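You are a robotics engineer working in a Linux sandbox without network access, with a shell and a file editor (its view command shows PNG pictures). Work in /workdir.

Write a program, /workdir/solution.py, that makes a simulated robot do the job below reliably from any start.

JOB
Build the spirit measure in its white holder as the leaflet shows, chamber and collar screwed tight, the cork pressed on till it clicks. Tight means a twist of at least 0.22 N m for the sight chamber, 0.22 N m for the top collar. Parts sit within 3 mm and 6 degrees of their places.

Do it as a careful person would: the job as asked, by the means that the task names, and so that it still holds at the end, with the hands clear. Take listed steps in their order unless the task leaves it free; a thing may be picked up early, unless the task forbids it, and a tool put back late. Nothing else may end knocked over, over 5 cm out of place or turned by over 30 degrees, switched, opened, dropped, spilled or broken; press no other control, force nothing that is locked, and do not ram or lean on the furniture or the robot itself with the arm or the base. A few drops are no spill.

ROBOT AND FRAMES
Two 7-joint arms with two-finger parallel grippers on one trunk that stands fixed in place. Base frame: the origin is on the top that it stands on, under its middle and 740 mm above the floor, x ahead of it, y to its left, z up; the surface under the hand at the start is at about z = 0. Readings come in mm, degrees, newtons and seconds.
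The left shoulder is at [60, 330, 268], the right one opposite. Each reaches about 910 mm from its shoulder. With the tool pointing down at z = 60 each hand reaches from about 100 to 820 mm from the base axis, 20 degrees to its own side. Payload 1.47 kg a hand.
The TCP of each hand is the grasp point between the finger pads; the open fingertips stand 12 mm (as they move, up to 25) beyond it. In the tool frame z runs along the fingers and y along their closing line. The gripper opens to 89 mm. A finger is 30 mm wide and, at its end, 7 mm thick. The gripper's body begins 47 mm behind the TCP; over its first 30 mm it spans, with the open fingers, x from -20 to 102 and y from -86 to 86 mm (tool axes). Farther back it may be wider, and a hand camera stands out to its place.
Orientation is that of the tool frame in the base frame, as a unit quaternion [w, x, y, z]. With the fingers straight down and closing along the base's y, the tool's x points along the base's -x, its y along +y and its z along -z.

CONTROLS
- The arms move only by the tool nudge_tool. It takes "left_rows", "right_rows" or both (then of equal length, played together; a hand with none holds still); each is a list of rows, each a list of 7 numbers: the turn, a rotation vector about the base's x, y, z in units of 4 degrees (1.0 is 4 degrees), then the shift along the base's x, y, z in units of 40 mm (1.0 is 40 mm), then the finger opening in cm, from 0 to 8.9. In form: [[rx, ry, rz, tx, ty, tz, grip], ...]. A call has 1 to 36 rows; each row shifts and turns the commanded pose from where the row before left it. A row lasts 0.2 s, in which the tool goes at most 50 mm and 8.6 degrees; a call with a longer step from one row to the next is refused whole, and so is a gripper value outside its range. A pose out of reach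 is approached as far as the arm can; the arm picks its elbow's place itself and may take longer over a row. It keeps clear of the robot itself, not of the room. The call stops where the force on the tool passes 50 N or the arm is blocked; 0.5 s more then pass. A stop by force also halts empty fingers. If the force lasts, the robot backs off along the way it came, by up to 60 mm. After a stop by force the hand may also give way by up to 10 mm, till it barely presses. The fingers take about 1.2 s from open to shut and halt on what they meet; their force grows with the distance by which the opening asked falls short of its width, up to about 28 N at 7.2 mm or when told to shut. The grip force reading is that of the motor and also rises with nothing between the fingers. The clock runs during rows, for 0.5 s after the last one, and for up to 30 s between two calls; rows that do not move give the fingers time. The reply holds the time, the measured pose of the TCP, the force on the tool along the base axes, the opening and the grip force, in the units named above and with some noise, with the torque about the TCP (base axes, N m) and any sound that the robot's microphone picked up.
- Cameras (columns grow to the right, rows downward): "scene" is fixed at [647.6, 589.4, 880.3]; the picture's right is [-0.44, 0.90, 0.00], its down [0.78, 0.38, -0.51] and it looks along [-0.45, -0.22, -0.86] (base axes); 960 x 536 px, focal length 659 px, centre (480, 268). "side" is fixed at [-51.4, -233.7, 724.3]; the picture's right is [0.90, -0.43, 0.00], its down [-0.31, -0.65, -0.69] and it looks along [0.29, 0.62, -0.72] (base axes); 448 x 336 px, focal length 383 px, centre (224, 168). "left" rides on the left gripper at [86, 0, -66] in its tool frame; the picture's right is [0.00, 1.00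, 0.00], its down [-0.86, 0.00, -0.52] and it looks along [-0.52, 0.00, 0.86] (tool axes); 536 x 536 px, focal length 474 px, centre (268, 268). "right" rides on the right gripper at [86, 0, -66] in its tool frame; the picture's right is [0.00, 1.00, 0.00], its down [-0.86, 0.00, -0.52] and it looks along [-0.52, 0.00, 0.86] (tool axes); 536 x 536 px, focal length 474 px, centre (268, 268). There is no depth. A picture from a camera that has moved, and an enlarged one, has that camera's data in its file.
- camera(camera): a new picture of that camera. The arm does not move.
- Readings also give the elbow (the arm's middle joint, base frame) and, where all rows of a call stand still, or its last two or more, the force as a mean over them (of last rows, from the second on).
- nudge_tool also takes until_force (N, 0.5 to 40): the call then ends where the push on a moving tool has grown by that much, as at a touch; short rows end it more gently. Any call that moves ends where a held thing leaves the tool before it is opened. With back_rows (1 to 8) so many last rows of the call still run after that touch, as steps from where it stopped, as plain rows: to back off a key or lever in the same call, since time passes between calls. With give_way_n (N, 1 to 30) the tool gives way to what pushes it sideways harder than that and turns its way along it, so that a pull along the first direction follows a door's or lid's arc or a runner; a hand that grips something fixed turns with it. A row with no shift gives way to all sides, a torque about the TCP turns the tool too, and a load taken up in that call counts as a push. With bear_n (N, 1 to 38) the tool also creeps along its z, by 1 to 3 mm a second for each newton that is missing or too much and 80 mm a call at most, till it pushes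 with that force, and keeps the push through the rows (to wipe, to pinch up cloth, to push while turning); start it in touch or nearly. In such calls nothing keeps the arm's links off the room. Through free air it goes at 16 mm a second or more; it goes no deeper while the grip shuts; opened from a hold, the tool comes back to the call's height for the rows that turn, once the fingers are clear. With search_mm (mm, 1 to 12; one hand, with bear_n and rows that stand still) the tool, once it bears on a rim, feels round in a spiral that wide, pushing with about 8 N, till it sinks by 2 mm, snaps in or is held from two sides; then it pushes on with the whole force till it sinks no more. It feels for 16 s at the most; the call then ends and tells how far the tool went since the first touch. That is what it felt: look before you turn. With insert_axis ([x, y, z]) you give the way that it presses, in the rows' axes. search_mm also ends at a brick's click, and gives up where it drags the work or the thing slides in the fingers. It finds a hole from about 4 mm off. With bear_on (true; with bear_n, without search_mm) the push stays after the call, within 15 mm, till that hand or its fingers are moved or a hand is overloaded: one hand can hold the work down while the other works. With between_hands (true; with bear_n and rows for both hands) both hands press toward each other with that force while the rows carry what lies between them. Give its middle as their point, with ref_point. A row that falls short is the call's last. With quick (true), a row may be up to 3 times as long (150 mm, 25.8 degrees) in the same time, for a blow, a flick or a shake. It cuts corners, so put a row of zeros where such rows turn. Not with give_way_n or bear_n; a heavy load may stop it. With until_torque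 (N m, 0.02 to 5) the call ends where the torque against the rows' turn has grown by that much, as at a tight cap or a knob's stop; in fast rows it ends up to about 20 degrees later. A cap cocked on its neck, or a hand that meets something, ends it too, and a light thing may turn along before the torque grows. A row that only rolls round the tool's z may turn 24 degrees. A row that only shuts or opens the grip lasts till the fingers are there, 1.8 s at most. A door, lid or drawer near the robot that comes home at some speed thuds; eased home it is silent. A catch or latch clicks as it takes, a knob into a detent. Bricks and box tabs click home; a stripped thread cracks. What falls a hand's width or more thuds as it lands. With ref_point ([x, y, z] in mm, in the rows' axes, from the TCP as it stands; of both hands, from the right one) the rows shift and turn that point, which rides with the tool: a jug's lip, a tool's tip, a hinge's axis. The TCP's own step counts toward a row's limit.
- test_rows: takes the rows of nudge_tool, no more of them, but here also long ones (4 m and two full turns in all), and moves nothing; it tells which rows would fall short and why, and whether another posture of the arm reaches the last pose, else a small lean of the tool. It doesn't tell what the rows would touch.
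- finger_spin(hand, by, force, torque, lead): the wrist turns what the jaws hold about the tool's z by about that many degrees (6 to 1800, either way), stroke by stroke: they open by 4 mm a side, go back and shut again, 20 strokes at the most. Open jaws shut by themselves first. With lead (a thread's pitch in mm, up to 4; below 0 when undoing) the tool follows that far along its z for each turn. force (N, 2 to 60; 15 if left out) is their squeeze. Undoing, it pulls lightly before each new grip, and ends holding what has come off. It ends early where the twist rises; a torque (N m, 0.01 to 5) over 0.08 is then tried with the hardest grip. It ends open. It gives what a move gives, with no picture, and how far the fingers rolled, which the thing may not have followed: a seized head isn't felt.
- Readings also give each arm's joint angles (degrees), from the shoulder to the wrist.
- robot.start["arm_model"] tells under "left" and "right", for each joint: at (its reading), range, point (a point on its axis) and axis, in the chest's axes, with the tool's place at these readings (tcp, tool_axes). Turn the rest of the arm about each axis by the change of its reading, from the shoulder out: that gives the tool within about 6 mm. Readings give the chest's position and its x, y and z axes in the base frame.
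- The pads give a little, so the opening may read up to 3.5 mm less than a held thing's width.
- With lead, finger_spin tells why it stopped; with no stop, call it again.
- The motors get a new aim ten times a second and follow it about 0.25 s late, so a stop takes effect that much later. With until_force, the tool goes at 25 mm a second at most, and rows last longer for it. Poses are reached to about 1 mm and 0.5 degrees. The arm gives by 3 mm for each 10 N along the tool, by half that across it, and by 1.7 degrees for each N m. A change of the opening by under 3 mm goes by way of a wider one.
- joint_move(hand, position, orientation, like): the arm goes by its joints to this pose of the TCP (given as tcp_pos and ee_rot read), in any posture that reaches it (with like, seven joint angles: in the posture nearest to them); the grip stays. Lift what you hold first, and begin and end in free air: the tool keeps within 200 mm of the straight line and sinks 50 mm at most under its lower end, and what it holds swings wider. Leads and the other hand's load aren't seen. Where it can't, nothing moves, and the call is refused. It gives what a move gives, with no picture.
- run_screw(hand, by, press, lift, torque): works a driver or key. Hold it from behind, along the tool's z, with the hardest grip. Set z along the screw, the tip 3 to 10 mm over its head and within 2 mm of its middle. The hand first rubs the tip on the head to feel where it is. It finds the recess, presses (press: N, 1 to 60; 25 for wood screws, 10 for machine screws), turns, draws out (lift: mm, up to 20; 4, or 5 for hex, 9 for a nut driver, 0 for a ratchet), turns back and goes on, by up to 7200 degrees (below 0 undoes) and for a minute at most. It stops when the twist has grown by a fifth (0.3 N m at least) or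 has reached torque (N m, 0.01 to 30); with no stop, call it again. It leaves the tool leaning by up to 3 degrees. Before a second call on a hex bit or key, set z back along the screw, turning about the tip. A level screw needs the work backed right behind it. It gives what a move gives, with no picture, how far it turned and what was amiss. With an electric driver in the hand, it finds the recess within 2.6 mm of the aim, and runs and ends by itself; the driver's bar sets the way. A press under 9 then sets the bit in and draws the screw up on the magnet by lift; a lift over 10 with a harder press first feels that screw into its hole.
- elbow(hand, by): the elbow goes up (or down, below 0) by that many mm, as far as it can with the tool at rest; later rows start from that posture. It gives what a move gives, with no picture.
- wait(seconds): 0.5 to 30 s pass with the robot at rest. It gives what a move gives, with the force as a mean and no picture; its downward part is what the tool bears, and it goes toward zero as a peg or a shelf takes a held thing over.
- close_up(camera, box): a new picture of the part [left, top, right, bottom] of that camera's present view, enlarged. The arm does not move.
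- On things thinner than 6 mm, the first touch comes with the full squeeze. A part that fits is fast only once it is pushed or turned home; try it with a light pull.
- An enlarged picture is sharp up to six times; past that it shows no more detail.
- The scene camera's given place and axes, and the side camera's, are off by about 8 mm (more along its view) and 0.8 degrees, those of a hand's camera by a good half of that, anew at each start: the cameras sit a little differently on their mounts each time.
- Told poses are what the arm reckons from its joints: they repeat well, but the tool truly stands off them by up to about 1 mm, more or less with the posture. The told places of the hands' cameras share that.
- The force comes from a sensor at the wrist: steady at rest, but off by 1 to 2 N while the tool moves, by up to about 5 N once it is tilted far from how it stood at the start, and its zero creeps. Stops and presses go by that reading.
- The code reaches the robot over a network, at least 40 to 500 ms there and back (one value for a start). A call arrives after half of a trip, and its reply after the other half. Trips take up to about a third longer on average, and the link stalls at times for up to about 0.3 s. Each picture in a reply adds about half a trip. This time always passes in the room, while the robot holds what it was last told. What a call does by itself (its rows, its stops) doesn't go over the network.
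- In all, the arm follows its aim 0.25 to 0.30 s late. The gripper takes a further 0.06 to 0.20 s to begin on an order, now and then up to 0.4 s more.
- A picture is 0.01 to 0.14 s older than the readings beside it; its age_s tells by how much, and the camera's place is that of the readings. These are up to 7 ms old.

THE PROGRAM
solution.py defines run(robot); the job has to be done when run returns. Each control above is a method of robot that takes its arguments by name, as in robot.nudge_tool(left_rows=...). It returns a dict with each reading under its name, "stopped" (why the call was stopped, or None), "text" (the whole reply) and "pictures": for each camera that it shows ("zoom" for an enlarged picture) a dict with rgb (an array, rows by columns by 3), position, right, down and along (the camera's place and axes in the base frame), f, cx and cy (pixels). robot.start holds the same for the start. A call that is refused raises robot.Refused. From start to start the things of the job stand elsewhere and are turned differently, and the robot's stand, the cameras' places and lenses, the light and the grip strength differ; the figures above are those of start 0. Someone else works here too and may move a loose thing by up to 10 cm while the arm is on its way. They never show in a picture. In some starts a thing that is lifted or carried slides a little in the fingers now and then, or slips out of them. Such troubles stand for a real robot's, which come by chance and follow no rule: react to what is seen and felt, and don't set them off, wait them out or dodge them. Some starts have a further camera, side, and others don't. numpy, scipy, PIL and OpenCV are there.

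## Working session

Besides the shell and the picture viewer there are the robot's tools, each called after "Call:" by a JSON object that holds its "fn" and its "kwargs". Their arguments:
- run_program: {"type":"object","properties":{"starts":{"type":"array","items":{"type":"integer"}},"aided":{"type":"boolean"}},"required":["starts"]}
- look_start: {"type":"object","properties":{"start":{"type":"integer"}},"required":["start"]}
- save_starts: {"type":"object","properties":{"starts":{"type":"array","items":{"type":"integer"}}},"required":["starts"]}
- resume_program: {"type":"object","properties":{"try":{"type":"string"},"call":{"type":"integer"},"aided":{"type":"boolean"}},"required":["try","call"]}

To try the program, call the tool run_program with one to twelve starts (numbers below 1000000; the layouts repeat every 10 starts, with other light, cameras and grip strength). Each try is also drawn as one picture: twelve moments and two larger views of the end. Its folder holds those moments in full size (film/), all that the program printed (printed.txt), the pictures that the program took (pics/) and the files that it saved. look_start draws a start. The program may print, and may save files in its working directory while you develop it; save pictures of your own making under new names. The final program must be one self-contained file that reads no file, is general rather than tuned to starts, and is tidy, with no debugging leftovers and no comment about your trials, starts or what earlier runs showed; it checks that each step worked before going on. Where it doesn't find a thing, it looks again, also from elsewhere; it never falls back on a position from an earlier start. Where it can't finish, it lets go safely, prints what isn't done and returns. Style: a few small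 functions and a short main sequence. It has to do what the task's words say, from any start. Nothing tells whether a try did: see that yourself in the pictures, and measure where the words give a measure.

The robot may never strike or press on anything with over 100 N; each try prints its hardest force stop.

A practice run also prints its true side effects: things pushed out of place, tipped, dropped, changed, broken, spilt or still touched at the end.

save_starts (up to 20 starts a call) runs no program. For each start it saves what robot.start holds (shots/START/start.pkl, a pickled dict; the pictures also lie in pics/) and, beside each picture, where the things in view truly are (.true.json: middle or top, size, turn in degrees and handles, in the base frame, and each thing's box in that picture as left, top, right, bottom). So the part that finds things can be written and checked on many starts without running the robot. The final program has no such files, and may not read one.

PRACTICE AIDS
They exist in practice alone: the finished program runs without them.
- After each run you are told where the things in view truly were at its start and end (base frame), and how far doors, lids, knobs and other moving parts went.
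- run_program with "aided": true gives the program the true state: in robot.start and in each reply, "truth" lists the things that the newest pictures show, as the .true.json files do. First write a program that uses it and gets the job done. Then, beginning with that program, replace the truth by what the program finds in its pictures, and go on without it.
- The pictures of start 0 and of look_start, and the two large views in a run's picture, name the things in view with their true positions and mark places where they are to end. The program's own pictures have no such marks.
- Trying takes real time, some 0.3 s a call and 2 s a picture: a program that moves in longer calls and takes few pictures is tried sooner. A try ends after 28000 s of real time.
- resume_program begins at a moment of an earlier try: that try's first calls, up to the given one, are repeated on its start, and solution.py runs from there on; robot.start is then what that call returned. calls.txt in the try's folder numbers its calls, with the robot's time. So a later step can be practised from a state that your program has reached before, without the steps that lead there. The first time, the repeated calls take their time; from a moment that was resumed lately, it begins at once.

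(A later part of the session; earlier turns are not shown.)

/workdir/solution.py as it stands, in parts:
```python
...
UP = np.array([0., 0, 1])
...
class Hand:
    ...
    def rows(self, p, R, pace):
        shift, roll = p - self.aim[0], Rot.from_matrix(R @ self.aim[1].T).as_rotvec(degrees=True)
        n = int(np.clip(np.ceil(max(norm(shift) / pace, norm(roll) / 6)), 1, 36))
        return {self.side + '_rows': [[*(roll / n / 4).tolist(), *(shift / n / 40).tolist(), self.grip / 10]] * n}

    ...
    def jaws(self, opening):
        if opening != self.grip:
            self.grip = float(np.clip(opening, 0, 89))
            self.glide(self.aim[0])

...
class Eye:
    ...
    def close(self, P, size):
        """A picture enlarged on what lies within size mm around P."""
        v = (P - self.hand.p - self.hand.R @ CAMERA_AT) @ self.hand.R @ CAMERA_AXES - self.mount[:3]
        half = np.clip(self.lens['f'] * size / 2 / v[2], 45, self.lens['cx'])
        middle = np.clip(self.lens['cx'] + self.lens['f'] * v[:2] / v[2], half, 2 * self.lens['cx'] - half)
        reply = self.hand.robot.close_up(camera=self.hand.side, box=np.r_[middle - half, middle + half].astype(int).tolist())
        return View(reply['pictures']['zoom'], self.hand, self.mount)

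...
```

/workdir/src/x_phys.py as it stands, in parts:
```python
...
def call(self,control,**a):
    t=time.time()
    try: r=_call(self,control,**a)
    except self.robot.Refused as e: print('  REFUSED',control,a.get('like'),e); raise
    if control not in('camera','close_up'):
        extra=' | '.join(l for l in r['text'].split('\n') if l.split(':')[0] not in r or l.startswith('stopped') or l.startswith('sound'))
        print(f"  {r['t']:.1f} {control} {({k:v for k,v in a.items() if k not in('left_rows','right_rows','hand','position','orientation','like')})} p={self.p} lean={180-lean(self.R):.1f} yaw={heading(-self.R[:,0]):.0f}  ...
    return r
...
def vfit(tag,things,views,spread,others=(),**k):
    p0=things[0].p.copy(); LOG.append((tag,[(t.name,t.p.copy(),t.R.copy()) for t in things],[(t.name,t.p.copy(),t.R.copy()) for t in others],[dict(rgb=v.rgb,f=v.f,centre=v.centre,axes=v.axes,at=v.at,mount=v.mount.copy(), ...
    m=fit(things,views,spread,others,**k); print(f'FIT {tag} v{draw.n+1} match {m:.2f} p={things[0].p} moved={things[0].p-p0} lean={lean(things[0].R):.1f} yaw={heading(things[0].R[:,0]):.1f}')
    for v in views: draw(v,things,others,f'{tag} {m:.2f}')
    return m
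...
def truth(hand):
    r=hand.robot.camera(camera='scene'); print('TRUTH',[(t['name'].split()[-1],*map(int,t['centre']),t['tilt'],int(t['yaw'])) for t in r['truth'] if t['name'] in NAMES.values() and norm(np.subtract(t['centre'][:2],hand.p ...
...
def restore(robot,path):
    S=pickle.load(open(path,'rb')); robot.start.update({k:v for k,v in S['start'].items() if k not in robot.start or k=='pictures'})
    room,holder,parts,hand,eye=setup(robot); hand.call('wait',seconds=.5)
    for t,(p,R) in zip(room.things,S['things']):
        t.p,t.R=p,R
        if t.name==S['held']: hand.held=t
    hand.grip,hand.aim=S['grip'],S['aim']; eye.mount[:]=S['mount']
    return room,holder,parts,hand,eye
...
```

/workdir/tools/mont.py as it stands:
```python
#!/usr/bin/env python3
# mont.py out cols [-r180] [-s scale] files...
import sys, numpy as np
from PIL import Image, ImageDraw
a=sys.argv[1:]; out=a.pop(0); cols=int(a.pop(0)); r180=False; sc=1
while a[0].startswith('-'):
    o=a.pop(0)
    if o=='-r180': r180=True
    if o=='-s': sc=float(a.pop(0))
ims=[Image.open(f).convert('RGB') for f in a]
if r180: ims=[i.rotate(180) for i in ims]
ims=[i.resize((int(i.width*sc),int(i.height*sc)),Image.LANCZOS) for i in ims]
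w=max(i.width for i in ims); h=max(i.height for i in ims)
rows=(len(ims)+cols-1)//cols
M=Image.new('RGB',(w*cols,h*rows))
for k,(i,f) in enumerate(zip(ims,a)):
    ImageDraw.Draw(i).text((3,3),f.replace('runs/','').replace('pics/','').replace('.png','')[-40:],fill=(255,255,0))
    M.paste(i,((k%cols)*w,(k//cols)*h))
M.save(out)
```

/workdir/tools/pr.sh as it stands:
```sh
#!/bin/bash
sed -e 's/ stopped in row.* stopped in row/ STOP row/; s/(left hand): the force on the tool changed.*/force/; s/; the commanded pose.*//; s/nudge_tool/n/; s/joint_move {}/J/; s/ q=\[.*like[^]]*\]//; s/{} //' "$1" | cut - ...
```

```bash
cd /workdir; tools/pr.sh runs/015_start1/printed.txt 330; ls runs/015_start1
```

```text
  250.2 wait {'seconds': 0.5} p=[303.7 451.7 179.3] lean=0.8 yaw=135 gap=56.8 g=0.1 F=[-0.3  0.2  0. ] T=[-0.03 -0.06 -0.01]   
  251.8 n p=[303.5 451.5 109.4] lean=0.7 yaw=135 gap=56.8 g=0.1 F=[-0.7 -0.1  0.2] T=[ 0.02 -0.13  0.  ]   
SPIN 290.6 [303.7 449.8 107.7] 56.4 [-0.6  0.2 -0.1] [-11.  -30.9 -17.  166.  -13.1  43.7 -27.8] ['fingers rolled: 368.0', 'strokes: 5', 'stopped: the twist at the wrist rose to the torque asked for']
TRUTH [('body', 312, 450, 36, 0, -89), ('spring', 304, 449, 65, 0, -96), ('plunger', 304, 449, 83, 0, 129), ('seal', 305, 449, 49, 0, -30), ('chamber', 305, 449, 86, 0, -26)]
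FIT spun v1 match 0.64 p=[304.76 449.35  52.09] moved=[-0.17 -1.56 -2.95] lean=0.1 yaw=29.9
  293.3 n p=[303.7 449.8 107.7] lean=0.9 yaw=168 gap=56.4 g=0.1 F=[-0.3  0.2 -0.1] T=[-0.04 -0.04 -0.02]   
  294.9 n p=[303.1 449.4 178.1] lean=1.0 yaw=168 gap=56.4 g=0.2 F=[-0.5  0.1 -0.4] T=[-0.03 -0.07 -0.01]   
FIT sight chamber placed v2 match 0.67 p=[304.94 449.78  51.97] moved=[ 0.18  0.43 -0.12] lean=0.1 yaw=29.9
STATE done4 t 294.9
  296.9 n p=[303.2 449.5 178.1] lean=0.9 yaw=168 gap=56.4 g=0.1 F=[-0.7  0.4 -0.3] T=[-0.06 -0.09 -0.02]   
  299.2 J p=[284.9 567.9 159.6] lean=1.7 yaw=-163 gap=56.4 g=0.1 F=[-0.7 -0.2  0.3] T=[ 0.02 -0.12 -0.01]  
  301.0 J p=[213.7 676.9 116.2] lean=0.1 yaw=-135 gap=56.4 g=0.0 F=[-0.5  0.1 -0.2] T=[-0.03 -0.08 -0.01]  
GRASP upper seal (225, 0)
FIT upper seal hover v3 match 0.65 p=[214.13 677.26  18.  ] moved=[ 0.13  0.26 -0.  ] lean=0.0 yaw=0.0
  303.8 n p=[214.5 677.8  56.2] lean=0.1 yaw=-135 gap=56.4 g=0.1 F=[-0.6 -0.1 -0.1] T=[ 0.02 -0.11 -0.02]   
FIT upper seal low v4 match 0.51 p=[214.33 676.82  18.  ] moved=[ 0.2  -0.44 -0.  ] lean=0.0 yaw=0.0
  306.4 n {'until_force': 4} p=[214.5 676.9  35.8] lean=0.1 yaw=-135 gap=56.4 g=0.0 F=[-0.4  0.3 -0.2] T=[-0.04 -0.07 -0.02]   
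  308.1 n p=[214.5 677.   36.1] lean=0.1 yaw=-135 gap=38.0 g=0.5 F=[-0.7  0.   0.1] T=[-0.02 -0.11 -0.01]   
  309.7 n p=[214.3 676.9  48.4] lean=0.0 yaw=-135 gap=38.0 g=0.8 F=[-0.6  0.2 -0.4] T=[-0.02 -0.09 -0.01]   
  311.2 n p=[213.8 676.6 108.2] lean=0.1 yaw=-135 gap=38.0 g=0.8 F=[-0.7  0.2 -0.4] T=[-0.05 -0.1  -0.01]   
FIT upper seal held v5 match 0.71 p=[213.79 675.78  89.66] moved=[-0.93 -1.11 -0.48] lean=0.3 yaw=-135.1
   in tool [-1.68  0.1  18.58]
  314.0 J p=[306.9 449.5 178.3] lean=0.2 yaw=165 gap=38.0 g=0.9 F=[-0.8  0.2 -0.5] T=[-0.04 -0.11 -0.02]  
FIT upper seal held v6 match 0.74 p=[305.92 450.   159.95] moved=[-0.14  0.02 -0.18] lean=0.1 yaw=164.9
   in tool [-1.81  0.12 18.76]
FIT stack v7 match 0.49 p=[304.81 450.49   5.41] moved=[-0.02 -0.13 -0.  ] lean=0.2 yaw=1.4
  317.6 n p=[306.9 450.2 143.3] lean=0.3 yaw=165 gap=38.0 g=1.1 F=[-0.8  0.3 -0.1] T=[-0.05 -0.14 -0.02]   
STATE over5 t 317.6
   foot at [305.07 450.48 124.54]
  320.4 n {'until_force': 4} p=[306.6 450.4 137.5] lean=0.3 yaw=165 gap=38.0 g=0.3 F=[-0.5  0.3 -0.3] T=[-0.06 -0.08 -0.03]   
   foot at [304.8  450.64 118.74]
  323.0 n {'until_force': 4} p=[307.1 450.2 133.7] lean=0.3 yaw=165 gap=39.2 g=3.9 F=[-0.5  0.2  2. ] T=[-0.05 -0.07 -0.01]   
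  324.2 n {'until_force': 4} p=[307.  450.3 131.8] lean=0.3 yaw=165 gap=39.2 g=3.4 F=[-0.5  0.5  0.5] T=[-0.07 -0.09 -0.01]   
   foot at [305.17 450.58 113.04]
  326.6 n {'until_force': 4} p=[306.8 450.3 128.9] lean=0.3 yaw=165 gap=39.2 g=3.3 F=[-0.5 -0.5  1.7] T=[-0.05 -0.11 -0.02]   
   foot at [305.   450.54 110.14]
  328.8 n p=[306.7 450.3 128.7] lean=0.3 yaw=165 gap=57.6 g=0.1 F=[-0.6  0.2  0.1] T=[-0.04 -0.09 -0.02]   
  330.3 n p=[306.6 450.2 198.4] lean=0.3 yaw=165 gap=57.6 g=0.1 F=[-0.4  0.  -0.1] T=[-0.01 -0.06 -0.02]   
FIT upper seal placed v12 match 0.35 p=[305.71 450.02 102.58] moved=[-0.14 -0.03  0.61] lean=6.1 yaw=165.0
TRUTH [('body', 312, 450, 36, 0, -89), ('spring', 304, 449, 65, 0, -96), ('plunger', 304, 449, 83, 0, 129), ('seal', 306, 450, 116, 24, -61), ('seal', 305, 449, 49, 0, -30), ('chamber', 305, 449, 86, 0, -26)]
STATE done5 t 330.3
  332.9 n p=[306.7 450.2 198.4] lean=0.3 yaw=165 gap=57.6 g=0.1 F=[-0.6  0.2 -0.3] T=[-0.04 -0.09 -0.01]   
  335.6 J p=[238.4 277.3 108.1] lean=20.0 yaw=165 gap=57.6 g=0.0 F=[-0.6 -0.1  0. ] T=[ 0.   -0.07 -0.02]  
GRASP top collar (165, 20)
FIT top collar hover v13 match 0.70 p=[227.84 280.19   0.  ] moved=[-0.16  0.19  0.  ] lean=0.0 yaw=-0.0
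  337.9 n p=[233.8 278.5  86.8] lean=20.1 yaw=165 gap=57.6 g=0.0 F=[-0.5 -0.1 -0.2] T=[ 0.01 -0.04 -0.03]   
FIT top collar low v14 match 0.68 p=[227.56 280.19   0.  ] moved=[-0.28  0.    0.  ] lean=0.0 yaw=-0.0
  342.5 n {'until_force': 4} p=[224.  281.3  30.1] lean=20.0 yaw=165 gap=57.6 g=0.0 F=[-0.4 -0.2  0.1] T=[ 0.02 -0.05 -0.03]   
  344.3 n p=[224.  281.3  30.1] lean=20.0 yaw=165 gap=40.0 g=21.2 F=[-0.7 -0.1  0.1] T=[ 0.01 -0.07 -0.04]   
  345.9 n p=[223.4 281.5  42.3] lean=20.0 yaw=165 gap=40.0 g=21.3 F=[-1.1  0.2 -0.5] T=[-0.01 -0.13 -0.03]   
  347.5 n p=[233.5 278.7 101.1] lean=20.0 yaw=165 gap=40.0 g=20.7 F=[-0.6  0.  -0.2] T=[-0.01 -0.08 -0.03]   
FIT top collar held v15 match 0.73 p=[237.5  277.34  71.5 ] moved=[-0.79  0.22  0.68] lean=0.3 yaw=-0.2
   in tool [12.79  0.02 26.65]
  349.8 J p=[241.  276.7 141.2] lean=20.0 yaw=165 gap=40.0 g=20.7 F=[-0.7  0.  -0.6] T=[ 0.   -0.07 -0.04]  
  352.7 J p=[354.  573.6 157.4] lean=20.1 yaw=-135 gap=40.0 g=20.7 F=[-0.6  0.3 -0.8] T=[-0.06 -0.06 -0.01]  
  354.1 J p=[342.1 561.6  69.2] lean=20.2 yaw=-135 gap=40.0 g=20.2 F=[-1.  0. -1.] T=[-0.04 -0.12  0.01]  
FIT top collar held v16 match 0.78 p=[345.86 564.76  39.52] moved=[-0.01  0.06  0.1 ] lean=0.3 yaw=59.7
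   in tool [12.79 -0.03 26.55]
  357.4 n p=[338.3 558.2  40.2] lean=20.1 yaw=-135 gap=40.0 g=20.8 F=[-1.5  0.   2.2] T=[0.03 0.01 0.01]   
  359.0 n {'until_force': 3} p=[338.4 558.1  40.2] lean=20.1 yaw=-135 gap=40.0 g=21.2 F=[-0.7 -0.2 -0.2] T=[-0.02 -0.07  0.  ]  STOP row 3 force
  360.5 n p=[338.4 558.2  40.2] lean=20.1 yaw=-135 gap=58.0 g=0.1 F=[-0.6  0.  -0.8] T=[-0.03 -0.04  0.  ]   
  362.3 n p=[348.  568.4 119.5] lean=19.9 yaw=-135 gap=58.0 g=0.1 F=[-0.6 -0.1 -0.8] T=[-0.01 -0.05  0.  ]   
  364.8 J p=[340.1 560.3 117.6] lean=0.3 yaw=-135 gap=58.0 g=0.0 F=[-0.6  0.1 -0.5] T=[-0.03 -0.08 -0.02]  
GRASP top collar (225, 0)
FIT top collar hover v17 match 0.25 p=[344.71 561.64  10.88] moved=[4.28 1.45 0.  ] lean=0.3 yaw=59.6
  367.0 n p=[344.3 561.3  96.3] lean=0.1 yaw=-135 gap=58.0 g=0.1 F=[-0.8  0.1 -0.4] T=[-0.02 -0.12 -0.01]   
FIT top collar low v18 match 0.24 p=[344.65 561.6   10.88] moved=[-0.06 -0.04  0.  ] lean=0.3 yaw=59.6
  371.7 n {'until_force': 4} p=[344.2 561.6  37.7] lean=0.1 yaw=-135 gap=58.0 g=0.1 F=[-0.7  0.  -0.4] T=[ 0.   -0.1  -0.02]   
  373.4 n p=[344.2 561.8  38.3] lean=0.2 yaw=-135 gap=41.6 g=23.9 F=[-0.6 -0.1  0.6] T=[-0.02 -0.05  0.  ]   
  375.6 n p=[344.7 561.8  49.4] lean=0.2 yaw=-135 gap=41.2 g=26.7 F=[-0.6  0.1 -1. ] T=[-0.02 -0.09 -0.02]   
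  377.1 n p=[344.7 561.8 109.7] lean=0.1 yaw=-135 gap=41.2 g=26.9 F=[-0.5  0.1 -0.2] T=[-0.02 -0.08 -0.03]   
FIT top collar held v19 match 0.33 p=[343.17 561.19  77.33] moved=[-2.61 -0.99 -5.11] lean=2.1 yaw=59.6
   in tool [-2.42 -1.03 32.53]
  379.6 J p=[305.3 450.2 192.2] lean=2.2 yaw=-150 gap=41.2 g=27.6 F=[-1.  -0.1 -0.7] T=[ 0.01 -0.14 -0.01]  
FIT top collar held v20 match 0.27 p=[304.52 450.67 158.89] moved=[-0.49  0.15 -0.92] lean=1.8 yaw=44.8
   in tool [-2.8  -1.41 33.44]
FIT stack v21 match 0.40 p=[305.04 450.57   5.41] moved=[ 0.23  0.07 -0.  ] lean=0.2 yaw=1.8
  383.4 n p=[307.6 451.5 158.3] lean=1.6 yaw=-150 gap=40.8 g=26.5 F=[-0.7 -0.5  2. ] T=[-0.07 -0.07 -0.01]   
STATE over6 t 383.4
   foot at [305.25 450.74 124.81]
  385.6 n {'until_force': 4} p=[307.6 451.1 155. ] lean=1.5 yaw=-150 gap=40.8 g=26.2 F=[-0.2 -0.3  0.2] T=[-0.02 -0.09 -0.02]  STOP row 6 force
   foot at [305.17 450.39 121.51]
TRUTH [('body', 311, 450, 36, 0, -89), ('spring', 304, 449, 65, 0, -96), ('plunger', 304, 449, 83, 0, 129), ('seal', 305, 450, 116, 18, -63), ('seal', 305, 449, 49, 0, -30), ('chamber', 305, 450, 86, 0, -26), ('collar', 310, 449, 147, 14, 67)]
STATE on6 t 385.6
SPIN 453.7 [301.7 454.4 149.3] 60.4 [-0.6  0.3 -0.2] [  22.1  -52.   -49.3  159.3  -39.4   65.7 -175.3] ['fingers rolled: 1110.0', 'strokes: 7']
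TRUTH [('body', 312, 451, 36, 0, -91), ('spring', 306, 450, 65, 0, -99), ('plunger', 306, 450, 83, 0, 125), ('seal', 306, 451, 105, 0, -70), ('seal', 305, 451, 49, 0, -32), ('chamber', 305, 451, 86, 0, -28), ('collar', 305, 451, 136, 0, 35)]
FIT spun v23 match 0.74 p=[306.34 451.01 109.41] moved=[  0.25   0.43 -12.19] lean=0.1 yaw=44.9
SPIN 490.1 [301.6 453.9 149.6] 58.4 [-0.5  0.3 -0.3] [-12.6 -36.8 -16.6 161.8  -9.5  53.9 -32.2] ['fingers rolled: 183.0', 'strokes: 4', 'stopped: the twist at the wrist rose to the torque asked for']
TRUTH [('body', 311, 450, 36, 0, -89), ('spring', 305, 450, 65, 0, -98), ('plunger', 306, 450, 83, 0, 126), ('seal', 305, 451, 105, 0, -68), ('seal', 305, 450, 49, 0, -30), ('chamber', 305, 450, 86, 0, -27), ('collar', 305, 450, 135, 0, -156)]
FIT spun v24 match 0.71 p=[304.52 450.43 108.06] moved=[-1.81 -0.58 -1.35] lean=0.3 yaw=44.9
  492.5 n p=[301.6 453.9 149.6] lean=2.2 yaw=168 gap=58.4 g=0.0 F=[-0.8  0.4 -0.5] T=[-0.08 -0.11  0.  ]   
  494.1 n p=[301.2 454.2 219.4] lean=2.2 yaw=168 gap=58.4 g=0.1 F=[-1.1  0.1 -0.6] T=[-0.03 -0.17 -0.02]   
FIT top collar placed v25 match 0.64 p=[304.7  450.68 107.95] moved=[ 0.18  0.25 -0.12] lean=0.4 yaw=44.9
TRUTH [('body', 311, 450, 36, 0, -89), ('spring', 305, 450, 65, 0, -98), ('plunger', 306, 450, 83, 0, 126), ('seal', 305, 451, 105, 0, -68), ('seal', 305, 450, 49, 0, -30), ('chamber', 305, 450, 86, 0, -27), ('collar', 305, 450, 135, 0, -156)]
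STATE done6 t 494.1
  497.0 n p=[301.4 454.4 219.5] lean=2.2 yaw=168 gap=62.4 g=0.1 F=[-0.9  0.3 -0.5] T=[-0.07 -0.14 -0.02]   
  499.5 J p=[203.5 478.1 145. ] lean=20.1 yaw=-135 gap=62.4 g=0.1 F=[-0.6  0.4 -0.9] T=[-0.09 -0.06  0.01]  
  500.8 J p=[199.  473.3 105.9] lean=20.1 yaw=-135 gap=62.4 g=0.0 F=[-1.2 -0.2 -0.9] T=[-0.01 -0.12  0.  ]  
GRASP size ring (225, 20)
FIT size ring hover v26 match 0.73 p=[192.61 466.58  -0.  ] moved=[ 0.61  0.58 -0.  ] lean=0.0 yaw=0.0
  503.4 n p=[191.4 465.3  44.3] lean=20.1 yaw=-135 gap=62.4 g=0.0 F=[-0.9 -0.1 -0.5] T=[-0.02 -0.09  0.01]   
FIT size ring low v27 match 0.75 p=[192.61 466.04  -0.  ] moved=[-0.   -0.54 -0.  ] lean=0.0 yaw=0.0
  506.1 n {'until_force': 4} p=[189.6 463.3  27.6] lean=20.1 yaw=-135 gap=62.4 g=0.1 F=[-1.   0.2 -0.8] T=[-0.07 -0.11  0.03]   
  508.2 n p=[189.9 463.6  27.9] lean=19.9 yaw=-135 gap=43.2 g=13.6 F=[-0.8  0.1 -0.6] T=[-0.06 -0.09  0.01]   
  509.7 n p=[189.6 463.5  39.9] lean=19.9 yaw=-135 gap=43.2 g=13.5 F=[-0.9  0.  -1.1] T=[-0.04 -0.07 -0.01]   
  511.3 n p=[197.2 471.3  99.1] lean=19.9 yaw=-135 gap=43.2 g=12.9 F=[-0.9  0.2 -1. ] T=[-0.05 -0.09  0.01]   
FIT size ring held v28 match 0.79 p=[199.8  473.34  71.21] moved=[-0.59 -0.67  0.36] lean=0.3 yaw=-0.2
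   in tool [11.97  0.07 24.96]
  513.7 J p=[202.6 477.2 138.8] lean=19.9 yaw=-135 gap=43.2 g=13.3 F=[-0.8  0.3 -0.8] T=[-0.08 -0.07  0.01]  
  516.0 J p=[272.  523.7 119.6] lean=19.9 yaw=-135 gap=43.2 g=13.2 F=[-0.9  0.3 -0.6] T=[-0.05 -0.1   0.01]  
  517.6 J p=[342.6 562.8  66.5] lean=20.0 yaw=-135 gap=43.2 g=13.4 F=[-0.8  0.4 -1. ] T=[-0.09 -0.08  0.01]  
FIT size ring held v29 match 0.79 p=[345.14 564.9   39.32] moved=[ 0.   -0.    0.02] lean=0.1 yaw=-0.1
   in tool [11.96  0.07 24.94]
  521.0 n p=[338.2 557.7  37.8] lean=20.0 yaw=-135 gap=43.2 g=13.3 F=[-0.8  0.2 -0.3] T=[-0.02 -0.06  0.02]   
  522.4 n {'until_force': 3} p=[338.3 557.8  37.8] lean=20.0 yaw=-135 gap=43.2 g=13.4 F=[-0.8  0.  -0.4] T=[-0.05 -0.08  0.02]  STOP row 3 force
  523.9 n p=[338.3 557.8  37.8] lean=19.9 yaw=-135 gap=61.6 g=0.0 F=[-0.5  0.3 -0.8] T=[-0.07 -0.03  0.01]   
  525.7 n p=[347.2 567.6 116.1] lean=19.9 yaw=-135 gap=61.6 g=0.1 F=[-0.6  1.  -0.5] T=[-0.15 -0.05  0.05]   
  528.6 J p=[341.1 559.4 115.1] lean=0.2 yaw=-135 gap=61.6 g=0.1 F=[-0.4  0.6 -0.1] T=[-0.09 -0.05 -0.01]  
GRASP size ring (225, 0)
FIT size ring hover v30 match 0.27 p=[343.13 562.34  10.27] moved=[2.8  2.75 0.  ] lean=0.1 yaw=-0.1
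  531.3 n p=[342.6 562.4  51.7] lean=0.2 yaw=-135 gap=61.6 g=0.0 F=[-0.7  0.  -0.2] T=[ 0.01 -0.11 -0.01]   
FIT size ring low v31 match 0.24 p=[342.96 561.66  10.27] moved=[-0.17 -0.67 -0.  ] lean=0.1 yaw=-0.1
  534.0 n {'until_force': 4} p=[343.2 561.7  34.9] lean=0.2 yaw=-135 gap=61.6 g=0.1 F=[-0.6  0.4 -0.3] T=[-0.06 -0.08 -0.01]   
  535.6 n p=[343.2 561.8  35.1] lean=0.2 yaw=-135 gap=44.0 g=14.6 F=[-0.8  0.5  0.2] T=[-0.07 -0.09 -0.01]   
  537.1 n p=[343.1 561.7  47.5] lean=0.2 yaw=-135 gap=44.0 g=15.3 F=[-1.   0.2 -0.8] T=[-0.05 -0.13 -0.02]   
  538.7 n p=[342.9 561.2 107.4] lean=0.2 yaw=-135 gap=44.0 g=15.2 F=[-0.4  0.3 -0.6] T=[-0.06 -0.06 -0.01]   
FIT size ring held v32 match 0.31 p=[342.44 560.51  80.49] moved=[-0.91 -0.82 -1.43] lean=5.7 yaw=-0.2
   in tool [-1.47  0.   26.26]
  541.3 J p=[302.7 449.  227.7] lean=5.7 yaw=-150 gap=44.0 g=15.0 F=[-0.5  0.2 -0.8] T=[-0.03 -0.08 -0.01]  
FIT size ring held v33 match 0.26 p=[304.87 449.93 202.13] moved=[0.42 0.25 0.52] lean=1.2 yaw=-15.0
   in tool [-0.93 -0.   25.79]
FIT stack v34 match 0.46 p=[304.64 450.37   5.41] moved=[-0.39 -0.2  -0.  ] lean=0.2 yaw=2.1
  545.0 n p=[303.4 449.8 191.5] lean=5.0 yaw=-150 gap=44.0 g=15.0 F=[-0.7  0.2 -0.6] T=[-0.03 -0.11 -0.02]   
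STATE over7 t 545.0
  549.3 n {'until_force': 4} p=[303.9 450.6 179. ] lean=5.0 yaw=-150 gap=44.0 g=15.0 F=[-0.6  0.4 -0.1] T=[-0.11 -0.13  0.  ]  STOP row 16 force
   foot at [305.3  450.68 153.23]
  550.9 n p=[302.9 450.3 179.2] lean=5.0 yaw=-150 gap=62.0 g=0.1 F=[-0.8  0.4 -0.4] T=[-0.07 -0.13 -0.02]   
  552.5 n p=[302.9 450.1 250.1] lean=5.2 yaw=-150 gap=62.0 g=0.1 F=[-0.7  0.5 -0.1] T=[-0.06 -0.12 -0.02]   
FIT size ring placed v35 match 0.11 p=[304.62 448.81 153.05] moved=[-0.68 -1.86 -0.18] lean=3.7 yaw=-14.9
TRUTH [('body', 311, 450, 36, 0, -89), ('spring', 305, 450, 65, 0, -98), ('plunger', 306, 450, 83, 0, 126), ('seal', 305, 451, 105, 0, -68), ('seal', 305, 450, 49, 0, -30), ('ring', 305, 451, 134, 0, -2), ('chamber', 305, 450, 86, 0, -27), ('collar', 305, 450, 135, 0, -156)]
STATE done7 t 552.5
  555.5 n p=[303.  450.2 249.7] lean=5.0 yaw=-150 gap=43.2 g=0.1 F=[-0.6  0.1 -0.6] T=[-0.02 -0.09 -0.02]   
  558.3 J p=[335.8 213.7 107.7] lean=0.1 yaw=150 gap=43.2 g=0.1 F=[-0.7  0.4 -0.7] T=[-0.05 -0.11 -0.02]  
GRASP cork (150, 0)
FIT cork hover v36 match 0.73 p=[336.87 214.17  -0.  ] moved=[ 0.87  0.17 -0.  ] lean=0.0 yaw=0.0
  560.9 n p=[336.4 214.4  58. ] lean=0.1 yaw=150 gap=43.2 g=0.1 F=[-0.4  0.3 -0.1] T=[-0.05 -0.05 -0.02]   
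FIT cork low v37 match 0.71 p=[336.51 214.1   -0.  ] moved=[-0.36 -0.06 -0.  ] lean=0.0 yaw=0.0
  564.1 n {'until_force': 4} p=[337.2 214.1  27.7] lean=0.0 yaw=150 gap=43.2 g=0.1 F=[-0.6  0.1 -0.4] T=[-0.02 -0.09 -0.01]   
  565.8 n p=[337.1 214.1  27.8] lean=0.0 yaw=150 gap=26.0 g=22.4 F=[-0.6  0.2 -0.4] T=[-0.03 -0.1  -0.02]   
  567.4 n p=[336.8 214.2  40.1] lean=0.0 yaw=150 gap=26.0 g=22.7 F=[-0.8  0.1 -0.7] T=[-0.03 -0.11 -0.01]   
  569.0 n p=[336.6 214.2 100.3] lean=0.0 yaw=150 gap=26.0 g=22.1 F=[-0.8  0.4 -0.8] T=[-0.07 -0.12  0.  ]   
FIT cork held v38 match 0.76 p=[336.25 214.63  72.13] moved=[-1.02  0.5  -0.02] lean=0.4 yaw=-0.1
   in tool [-1.65  0.08 27.82]
  571.8 J p=[306.3 450.6 231.9] lean=0.4 yaw=-165 gap=26.0 g=22.3 F=[-0.4  0.2 -0.7] T=[-0.03 -0.04  0.  ]  
FIT cork held v39 match 0.73 p=[305.71 449.8  204.15] moved=[ 0.01 -0.01  0.  ] lean=0.1 yaw=44.8
   in tool [-1.65  0.1  27.82]
FIT stack v40 match 0.36 p=[304.98 451.26   5.41] moved=[0.34 0.9  0.  ] lean=0.2 yaw=1.7
  575.4 n p=[306.9 451.7 196. ] lean=0.4 yaw=-165 gap=26.0 g=22.5 F=[-0.8  0.  -0.8] T=[-0.03 -0.12 -0.02]   
STATE over8 t 575.4
  582.5 n {'until_force': 4} p=[306.5 451.2 167.5] lean=0.4 yaw=-165 gap=26.0 g=22.2 F=[-1.2  0.2 -1.1] T=[-0.02 -0.13 -0.01]  STOP row 31 force
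   foot at [304.97 450.86 139.68]
TRUTH [('body', 312, 451, 36, 1, -89), ('spring', 306, 450, 65, 1, -98), ('plunger', 306, 450, 83, 1, 126), ('seal', 306, 452, 105, 1, -68), ('seal', 306, 450, 49, 1, -30), ('ring', 306, 452, 134, 1, -1), ('chamber', 306, 451, 86, 1, -27), ('collar', 306, 451, 135, 1, -156), ('cork', 306, 451, 153, 1, 9)]
STATE on8 t 582.5
  586.3 n {'until_force': 8} p=[307.2 451.9 167.7] lean=0.4 yaw=-165 gap=26.0 g=22.1 F=[-1.1  0.1  0. ] T=[-0.03 -0.1  -0.02]  STOP row 8 force
TRUTH [('body', 312, 451, 36, 1, -89), ('spring', 307, 451, 65, 1, -98), ('plunger', 307, 451, 83, 1, 126), ('seal', 307, 452, 105, 1, -68), ('seal', 306, 451, 49, 1, -31), ('ring', 307, 452, 134, 1, -2), ('chamber', 306, 451, 86, 1, -27), ('collar', 307, 452, 135, 1, -156), ('cork', 307, 452, 153, 1, 9)]
[305.67 451.56 139.88]
FIT pressed v42 match 0.90 p=[306.67 451.57 139.91] moved=[-0.06 -0.08 -0.  ] lean=0.6 yaw=44.7
  591.6 n {'until_force': 14} p=[307.  451.6 164.8] lean=0.6 yaw=-165 gap=26.0 g=22.2 F=[-0.8 -0.6 -0.1] T=[-0.05 -0.1  -0.01]  STOP row 15 force
TRUTH [('body', 312, 451, 36, 0, -90), ('spring', 306, 451, 65, 0, -99), ('plunger', 307, 451, 83, 0, 125), ('seal', 306, 452, 105, 0, -69), ('seal', 306, 451, 49, 0, -31), ('ring', 306, 452, 134, 0, -3), ('chamber', 306, 451, 86, 0, -28), ('collar', 306, 451, 135, 0, -157), ('cork', 306, 451, 153, 0, 6)]
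[305.39 451.28 136.97]
FIT pressed v43 match 0.89 p=[305.7  451.16 139.66] moved=[-0.54 -0.14  2.54] lean=0.1 yaw=44.8
  597.0 n {'until_force': 20} p=[307.2 451.5 164.9] lean=0.5 yaw=-165 gap=26.0 g=22.1 F=[-1.4 -0.1  0.4] T=[-0.04 -0.07 -0.01]  STOP row 16 force
TRUTH [('body', 312, 451, 36, 0, -90), ('spring', 306, 451, 65, 0, -99), ('plunger', 307, 451, 83, 0, 125), ('seal', 306, 452, 105, 0, -69), ('seal', 306, 451, 49, 0, -31), ('ring', 306, 452, 134, 0, -3), ('chamber', 306, 451, 86, 0, -28), ('collar', 306, 451, 135, 0, -157), ('cork', 306, 451, 153, 0, 6)]
[305.1  451.   139.61]
FIT pressed v44 match 0.90 p=[305.98 451.13 139.68] moved=[-0.08 -0.03 -0.03] lean=0.2 yaw=44.9
  603.4 n {'until_force': 30} p=[307.9 452.3 164.9] lean=0.0 yaw=-165 gap=26.0 g=22.1 F=[-1.8 -0.6  0.2] T=[-0.02 -0.07  0.02]  STOP row 21 force
TRUTH [('body', 312, 451, 36, 1, -90), ('spring', 307, 451, 65, 1, -99), ('plunger', 307, 451, 83, 1, 125), ('seal', 307, 452, 105, 1, -69), ('seal', 306, 451, 49, 1, -31), ('ring', 307, 452, 134, 1, -3), ('chamber', 306, 451, 86, 1, -28), ('collar', 307, 451, 135, 1, -157), ('cork', 307, 452, 153, 1, 5)]
[305.65 451.55 139.59]
FIT pressed v45 match 0.90 p=[306.38 451.18 139.85] moved=[-0.09  0.01  0.13] lean=0.4 yaw=45.0
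  606.2 n p=[306.6 451.8 164.8] lean=0.5 yaw=-165 gap=43.2 g=0.0 F=[-0.7 -0.3 -0.3] T=[ 0.04 -0.11 -0.01]   
  607.8 n p=[306.4 451.5 234.4] lean=0.5 yaw=-165 gap=43.2 g=0.1 F=[-0.6 -0.2 -0.5] T=[ 0.02 -0.07 -0.02]   
FIT cork placed v46 match 0.90 p=[305.89 451.01 139.72] moved=[-0.5  -0.17 -0.13] lean=0.6 yaw=45.0
TRUTH [('body', 312, 451, 36, 0, -90), ('spring', 306, 451, 65, 0, -99), ('plunger', 306, 450, 83, 0, 125), ('seal', 306, 451, 105, 0, -69), ('seal', 306, 451, 49, 0, -31), ('ring', 306, 451, 134, 0, -3), ('chamber', 306, 451, 86, 0, -28), ('collar', 306, 451, 135, 0, -157), ('cork', 306, 451, 153, 0, 5)]
STATE done8 t 607.8
calls.txt
film
film.png
log.pkl
pics
printed.txt
solution.py
state_done4.pkl
state_done5.pkl
state_done6.pkl
state_done7.pkl
state_done8.pkl
state_on6.pkl
state_on8.pkl
state_over5.pkl
state_over6.pkl
state_over7.pkl
state_over8.pkl
v001.jpg
v002.jpg
v003.jpg
v004.jpg
v005.jpg
v006.jpg
v007.jpg
v008.jpg
v009.jpg
v010.jpg
v011.jpg
v012.jpg
v013.jpg
v014.jpg
v015.jpg
v016.jpg
v017.jpg
v018.jpg
v019.jpg
v020.jpg
v021.jpg
v022.jpg
v023.jpg
v024.jpg
v025.jpg
v026.jpg
v027.jpg
v028.jpg
v029.jpg
v030.jpg
v031.jpg
v032.jpg
v033.jpg
v034.jpg
v035.jpg
v036.jpg
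v037.jpg
v038.jpg
v039.jpg
v040.jpg
v041.jpg
v042.jpg
v043.jpg
v044.jpg
v045.jpg
v046.jpg
```

```bash
cd /workdir; python3 tools/mont.py /tmp/m1.jpg 4 -s 0.65 runs/015_start1/v0{06,07,08,09,10,11,12,22,23,25,40,41,42,43,45,46}.jpg
```

```text
(no output)
```

View /tmp/m1.jpg

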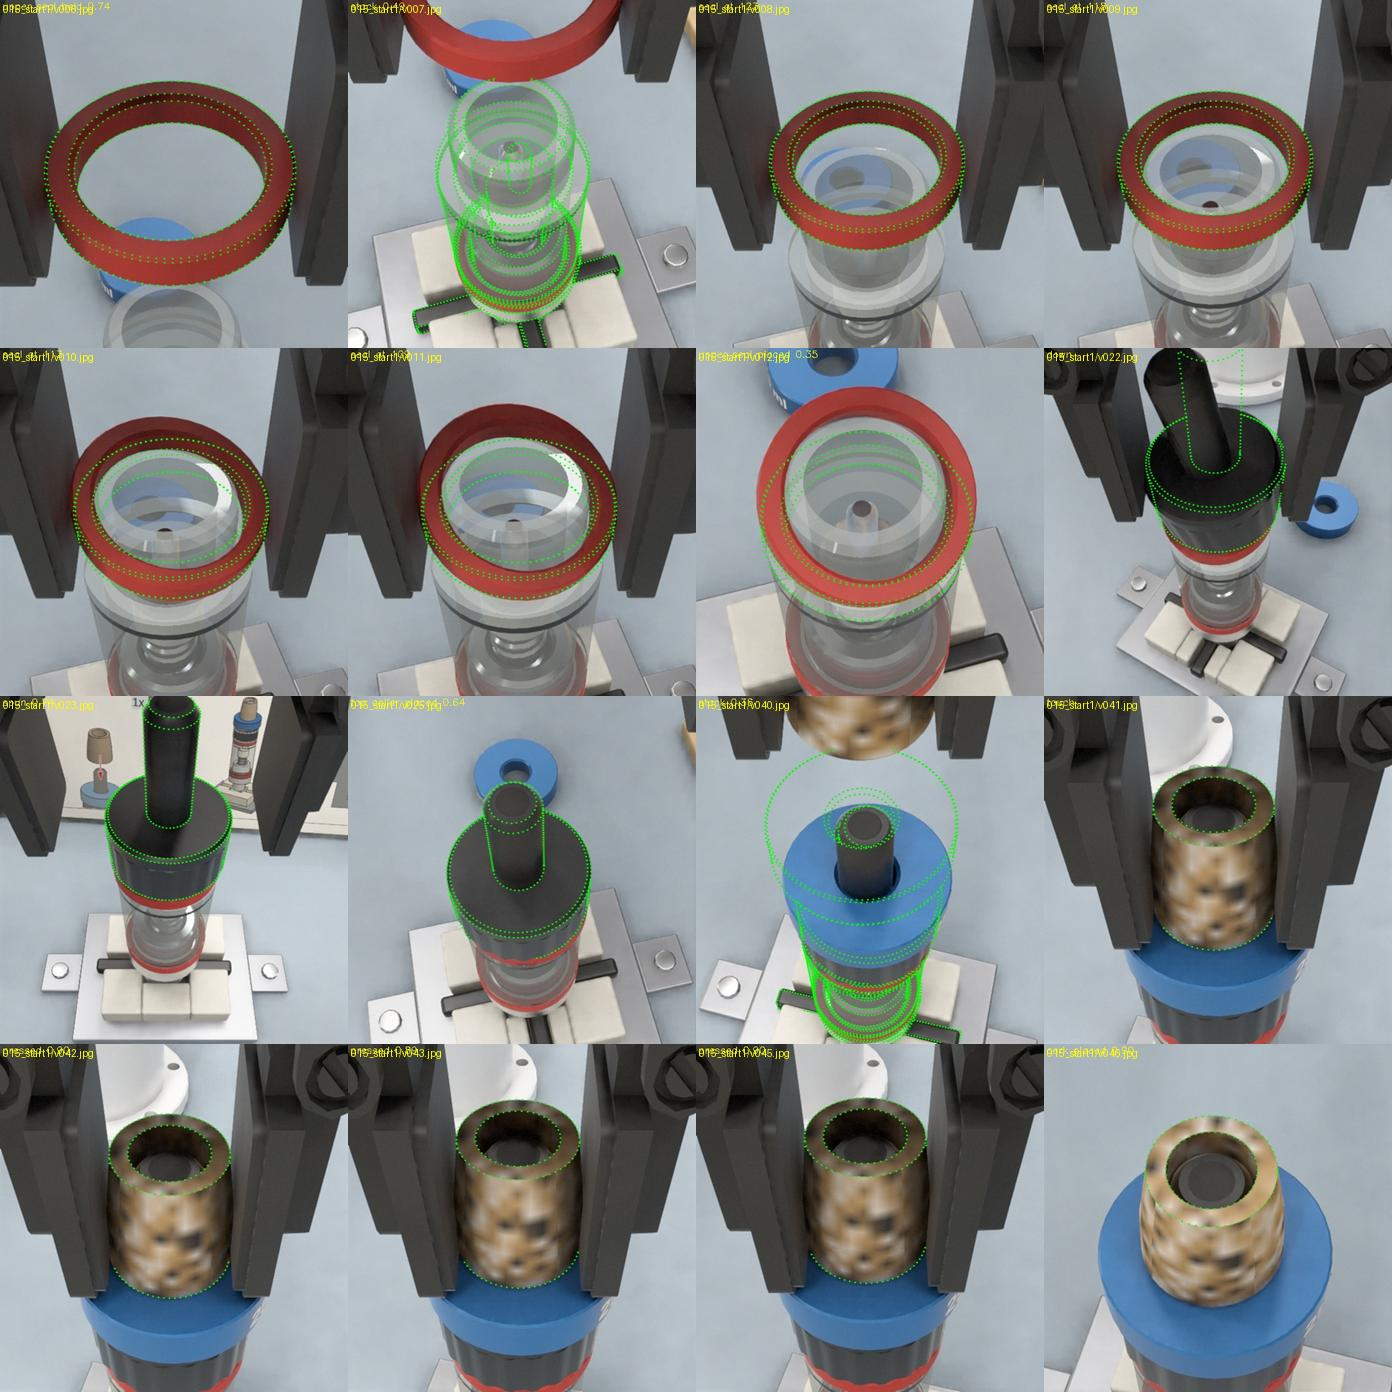

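View /workdir/runs/015_start1/film.png

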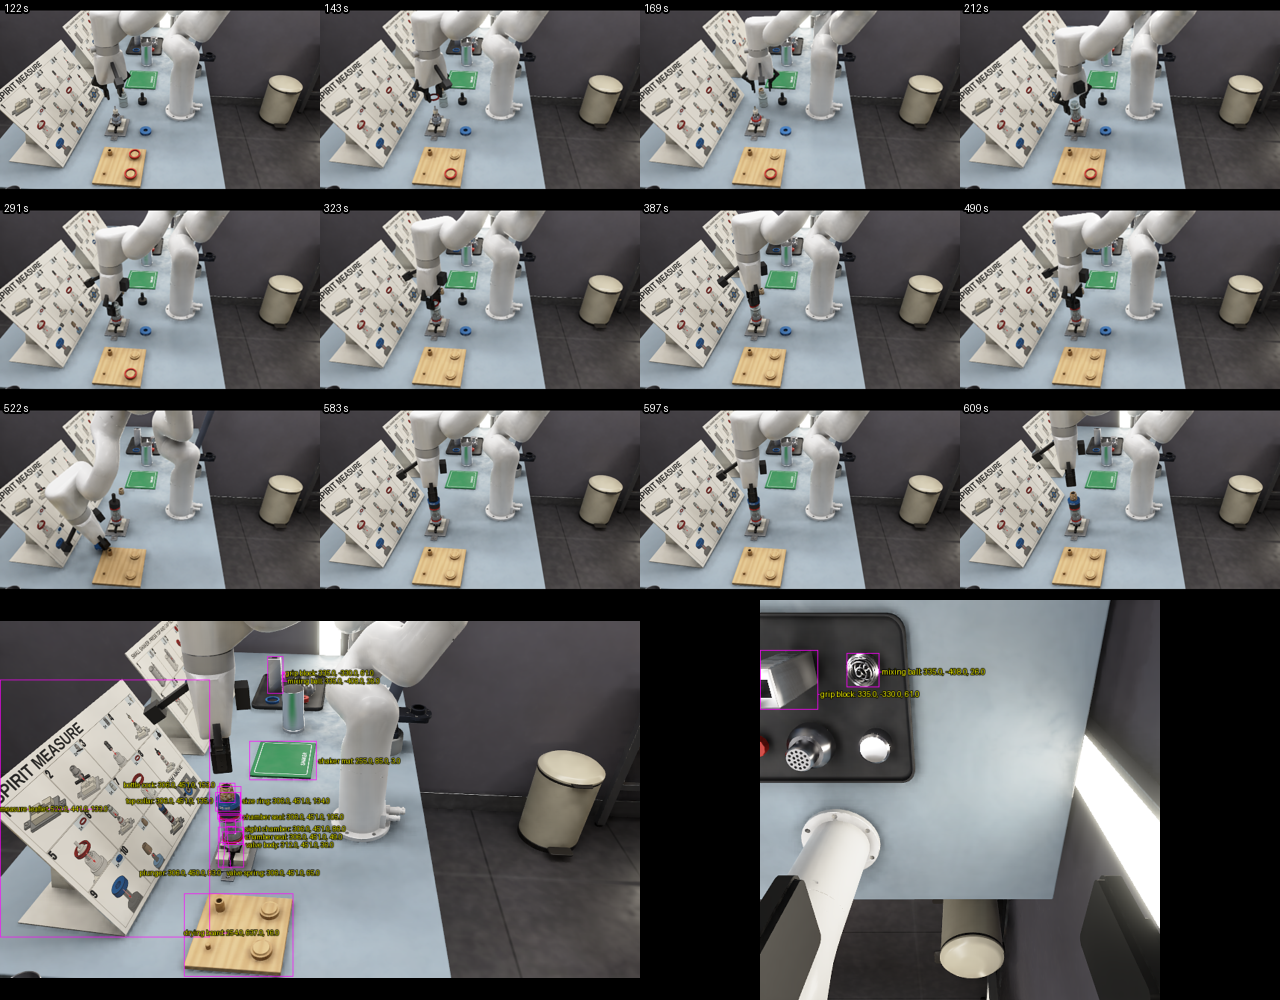

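```bash
cd /workdir; grep -n -E ' (575.4|317.6|383.4) ' runs/015_start1/calls.txt; cat > src/y2.py <<'E'
def run(robot):
    room,holder,parts,hand,eye=restore(robot,'/workdir/runs/015_start1/state_over8.pkl'); part=parts[8]
    _n=robot.nudge_tool
    def show(r): print('   KEYS',{k:v for k,v in r.items() if not k.startswith(('left_','right_','chest','pictures','text','truth'))},'|',r['text'].split('chest axes')[1].split('\n')[1:])
    def g(dz,pace,**o):
        r=hand.call('nudge_tool',**hand.rows(hand.aim[0]-UP*dz,hand.aim[1],pace),**o); show(r); hand.aim=(hand.p if r['stopped'] else hand.aim[0]-UP*dz),hand.aim[1]; print('foot',part.p)
    g(20,1,until_force=4); g(5,1,until_force=4); g(5,.5,until_force=3); truth(hand)
    hand.held=None; hand.jaws(44); g(-35,20); vfit('cork',[part],[eye.close(part.middle,60)],[.5,.5,2,1,1,0],parts[:8])
    hand.jaws(0)
    for f in (5,10,15,20,30):
        g(15,.7,until_force=f); truth(hand)
    g(-10,5); hand.jaws(44); vfit('cork',[part],[eye.close(part.middle,60)],[.5,.5,2,1,1,0],parts[:8])
E
cat src/[a-f]_*.py src/x_phys.py src/y2.py > solution.py
```

```text
162:162 317.6 s nudge_tool
209:209 383.4 s nudge_tool
279:279 575.4 s nudge_tool
```

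Call:
{"fn": "resume_program", "kwargs": {"try": "015_start1", "call": 279, "aided": true}}

```text
start 1: the program ran to its end; ended at 621 s after 22 calls; force stops 0; side effects: none; picture: runs/016_start1/film.png
truly, at the start (base frame, mm): valve body middle [99.0, 578.0, 30.0], turned -36.0 degrees; valve spring middle [357.0, 609.0, 13.0], turned -84.0 degrees; plunger middle [362.0, 548.0, 25.0], turned 141.0 degrees; chamber seal middle [214.0, 677.0, 21.0], turned 0.0 degrees; chamber seal middle [214.0, 597.0, 21.0], turned 0.0 degrees; size ring middle [192.0, 466.0, 6.0], turned 9.0 degrees; sight chamber middle [308.0, 305.0, 34.0], turned -45.0 degrees; top collar middle [228.0, 280.0, 27.0], turned 27.0 degrees; bottle cork middle [336.0, 214.0, 13.0], turned -36.0 degrees; shaker leaflet middle [559.0, -130.0, 133.0], turned -90.0 degrees; shaker mat middle [255.0, 85.0, 3.0], turned -90.0 degrees; drying board middle [254.0, 637.0, 16.0], turned -90.0 degrees; small shaker middle [250.0, -103.0, 68.0], turned -90.0 degrees; linen organiser middle [152.0, 960.0, 18.0], turned -180.0 degrees; divider middle [380.0, 795.0, 34.0], turned 180.0 degrees; measure leaflet middle [522.0, 441.0, 133.0], turned -94.0 degrees
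truly, at the end (base frame, mm): valve body middle [312.0, 451.0, 36.0], turned -90.0 degrees; valve spring middle [306.0, 450.0, 65.0], turned -99.0 degrees; plunger middle [306.0, 450.0, 83.0], turned 125.0 degrees; chamber seal middle [306.0, 451.0, 105.0], turned -69.0 degrees; chamber seal middle [306.0, 451.0, 49.0], turned -31.0 degrees; size ring middle [306.0, 451.0, 134.0], turned -2.0 degrees; sight chamber middle [306.0, 451.0, 86.0], turned -27.0 degrees; top collar middle [306.0, 451.0, 135.0], turned -157.0 degrees; bottle cork middle [306.0, 451.0, 153.0], turned 8.0 degrees; measure leaflet middle [522.0, 441.0, 133.0], turned -94.0 degrees; drying board middle [254.0, 637.0, 16.0], turned -90.0 degrees; divider middle [380.0, 795.0, 34.0], turned 180.0 degrees; grip block middle [335.0, -330.0, 61.0], turned -90.0 degrees; mixing ball middle [335.0, -408.0, 26.0], turned 0.0 degrees; divider rest middle [380.0, 795.0, 10.0], turned 180.0 degrees; shaker mat middle [255.0, 85.0, 3.0], turned -90.0 degrees
"the force on the tool changed by as much as was asked; the commanded pose now lies on the row's line, as far along as the tool got"} | ["stopped in row 16 (left hand): the force on the tool changed by as much as was asked; the commanded pose now lies on the row's line, as far along as the tool got"]
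foot [305.   450.23 139.35]
TRUTH [('body', 312, 451, 36, 0, -90), ('spring', 306, 451, 65, 0, -99), ('plunger', 306, 450, 83, 0, 125), ('seal', 306, 451, 105, 0, -69), ('seal', 306, 451, 49, 0, -31), ('ring', 306, 451, 134, 0, -2), ('chamber', 306, 451, 86, 0, -27), ('collar', 306, 451, 135, 0, -157), ('cork', 306, 451, 153, 0, 8)]
  616.3 nudge_tool {'until_force': 30} p=[309.5 453.2 190.3] lean=0.6 yaw=-165 gap=0.0 g=22.4 F=[-0.9  0.  -0.2] T=[ 0.   -0.14 -0.01]  stopped in row 22 (left hand): the force on the tool changed by as much as was asked; the commanded pose now lies on the row's line, as far along as the tool got stopped in row 22 (left hand): the force on the tool changed by as much as was asked; the commanded pose now lies on the row's line, as far along as the tool got
   KEYS {'stopped': "stopped in row 22 (left hand): the force on the tool changed by as much as was asked; the commanded pose now lies on the row's line, as far along as the tool got", 't': 616.3, "left joints allow a turn about the tool's z of": [230.0, -250.0], 'stopped in row 22 (left hand)': "the force on the tool changed by as much as was asked; the commanded pose now lies on the row's line, as far along as the tool got"} | ["stopped in row 22 (left hand): the force on the tool changed by as much as was asked; the commanded pose now lies on the row's line, as far along as the tool got"]
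foot [305.   450.23 139.35]
TRUTH [('body', 312, 451, 36, 0, -90), ('spring', 306, 450, 65, 0, -99), ('plunger', 306, 450, 83, 0, 125), ('seal', 306, 451, 105, 0, -69), ('seal', 306, 451, 49, 0, -31), ('ring', 306, 451, 134, 0, -2), ('chamber', 306, 451, 86, 0, -27), ('collar', 306, 451, 135, 0, -157), ('cork', 306, 451, 153, 0, 8)]
  618.3 nudge_tool {} p=[309.6 453.2 200.1] lean=0.7 yaw=-165 gap=0.0 g=22.8 F=[-1.  -0.3 -0.4] T=[ 0.03 -0.13 -0.02]   
   KEYS {'stopped': None, 't': 618.3, "left joints allow a turn about the tool's z of": [230.0, -260.0]} | []
foot [305.   450.23 139.35]
  620.2 nudge_tool {} p=[309.8 453.3 200.1] lean=0.6 yaw=-165 gap=43.6 g=0.1 F=[-0.5 -0.1 -0.3] T=[ 0.   -0.07 -0.02]   
FIT cork v2 match 0.91 p=[305.06 450.51 139.42] moved=[0.06 0.28 0.07] lean=0.1 yaw=44.8
```

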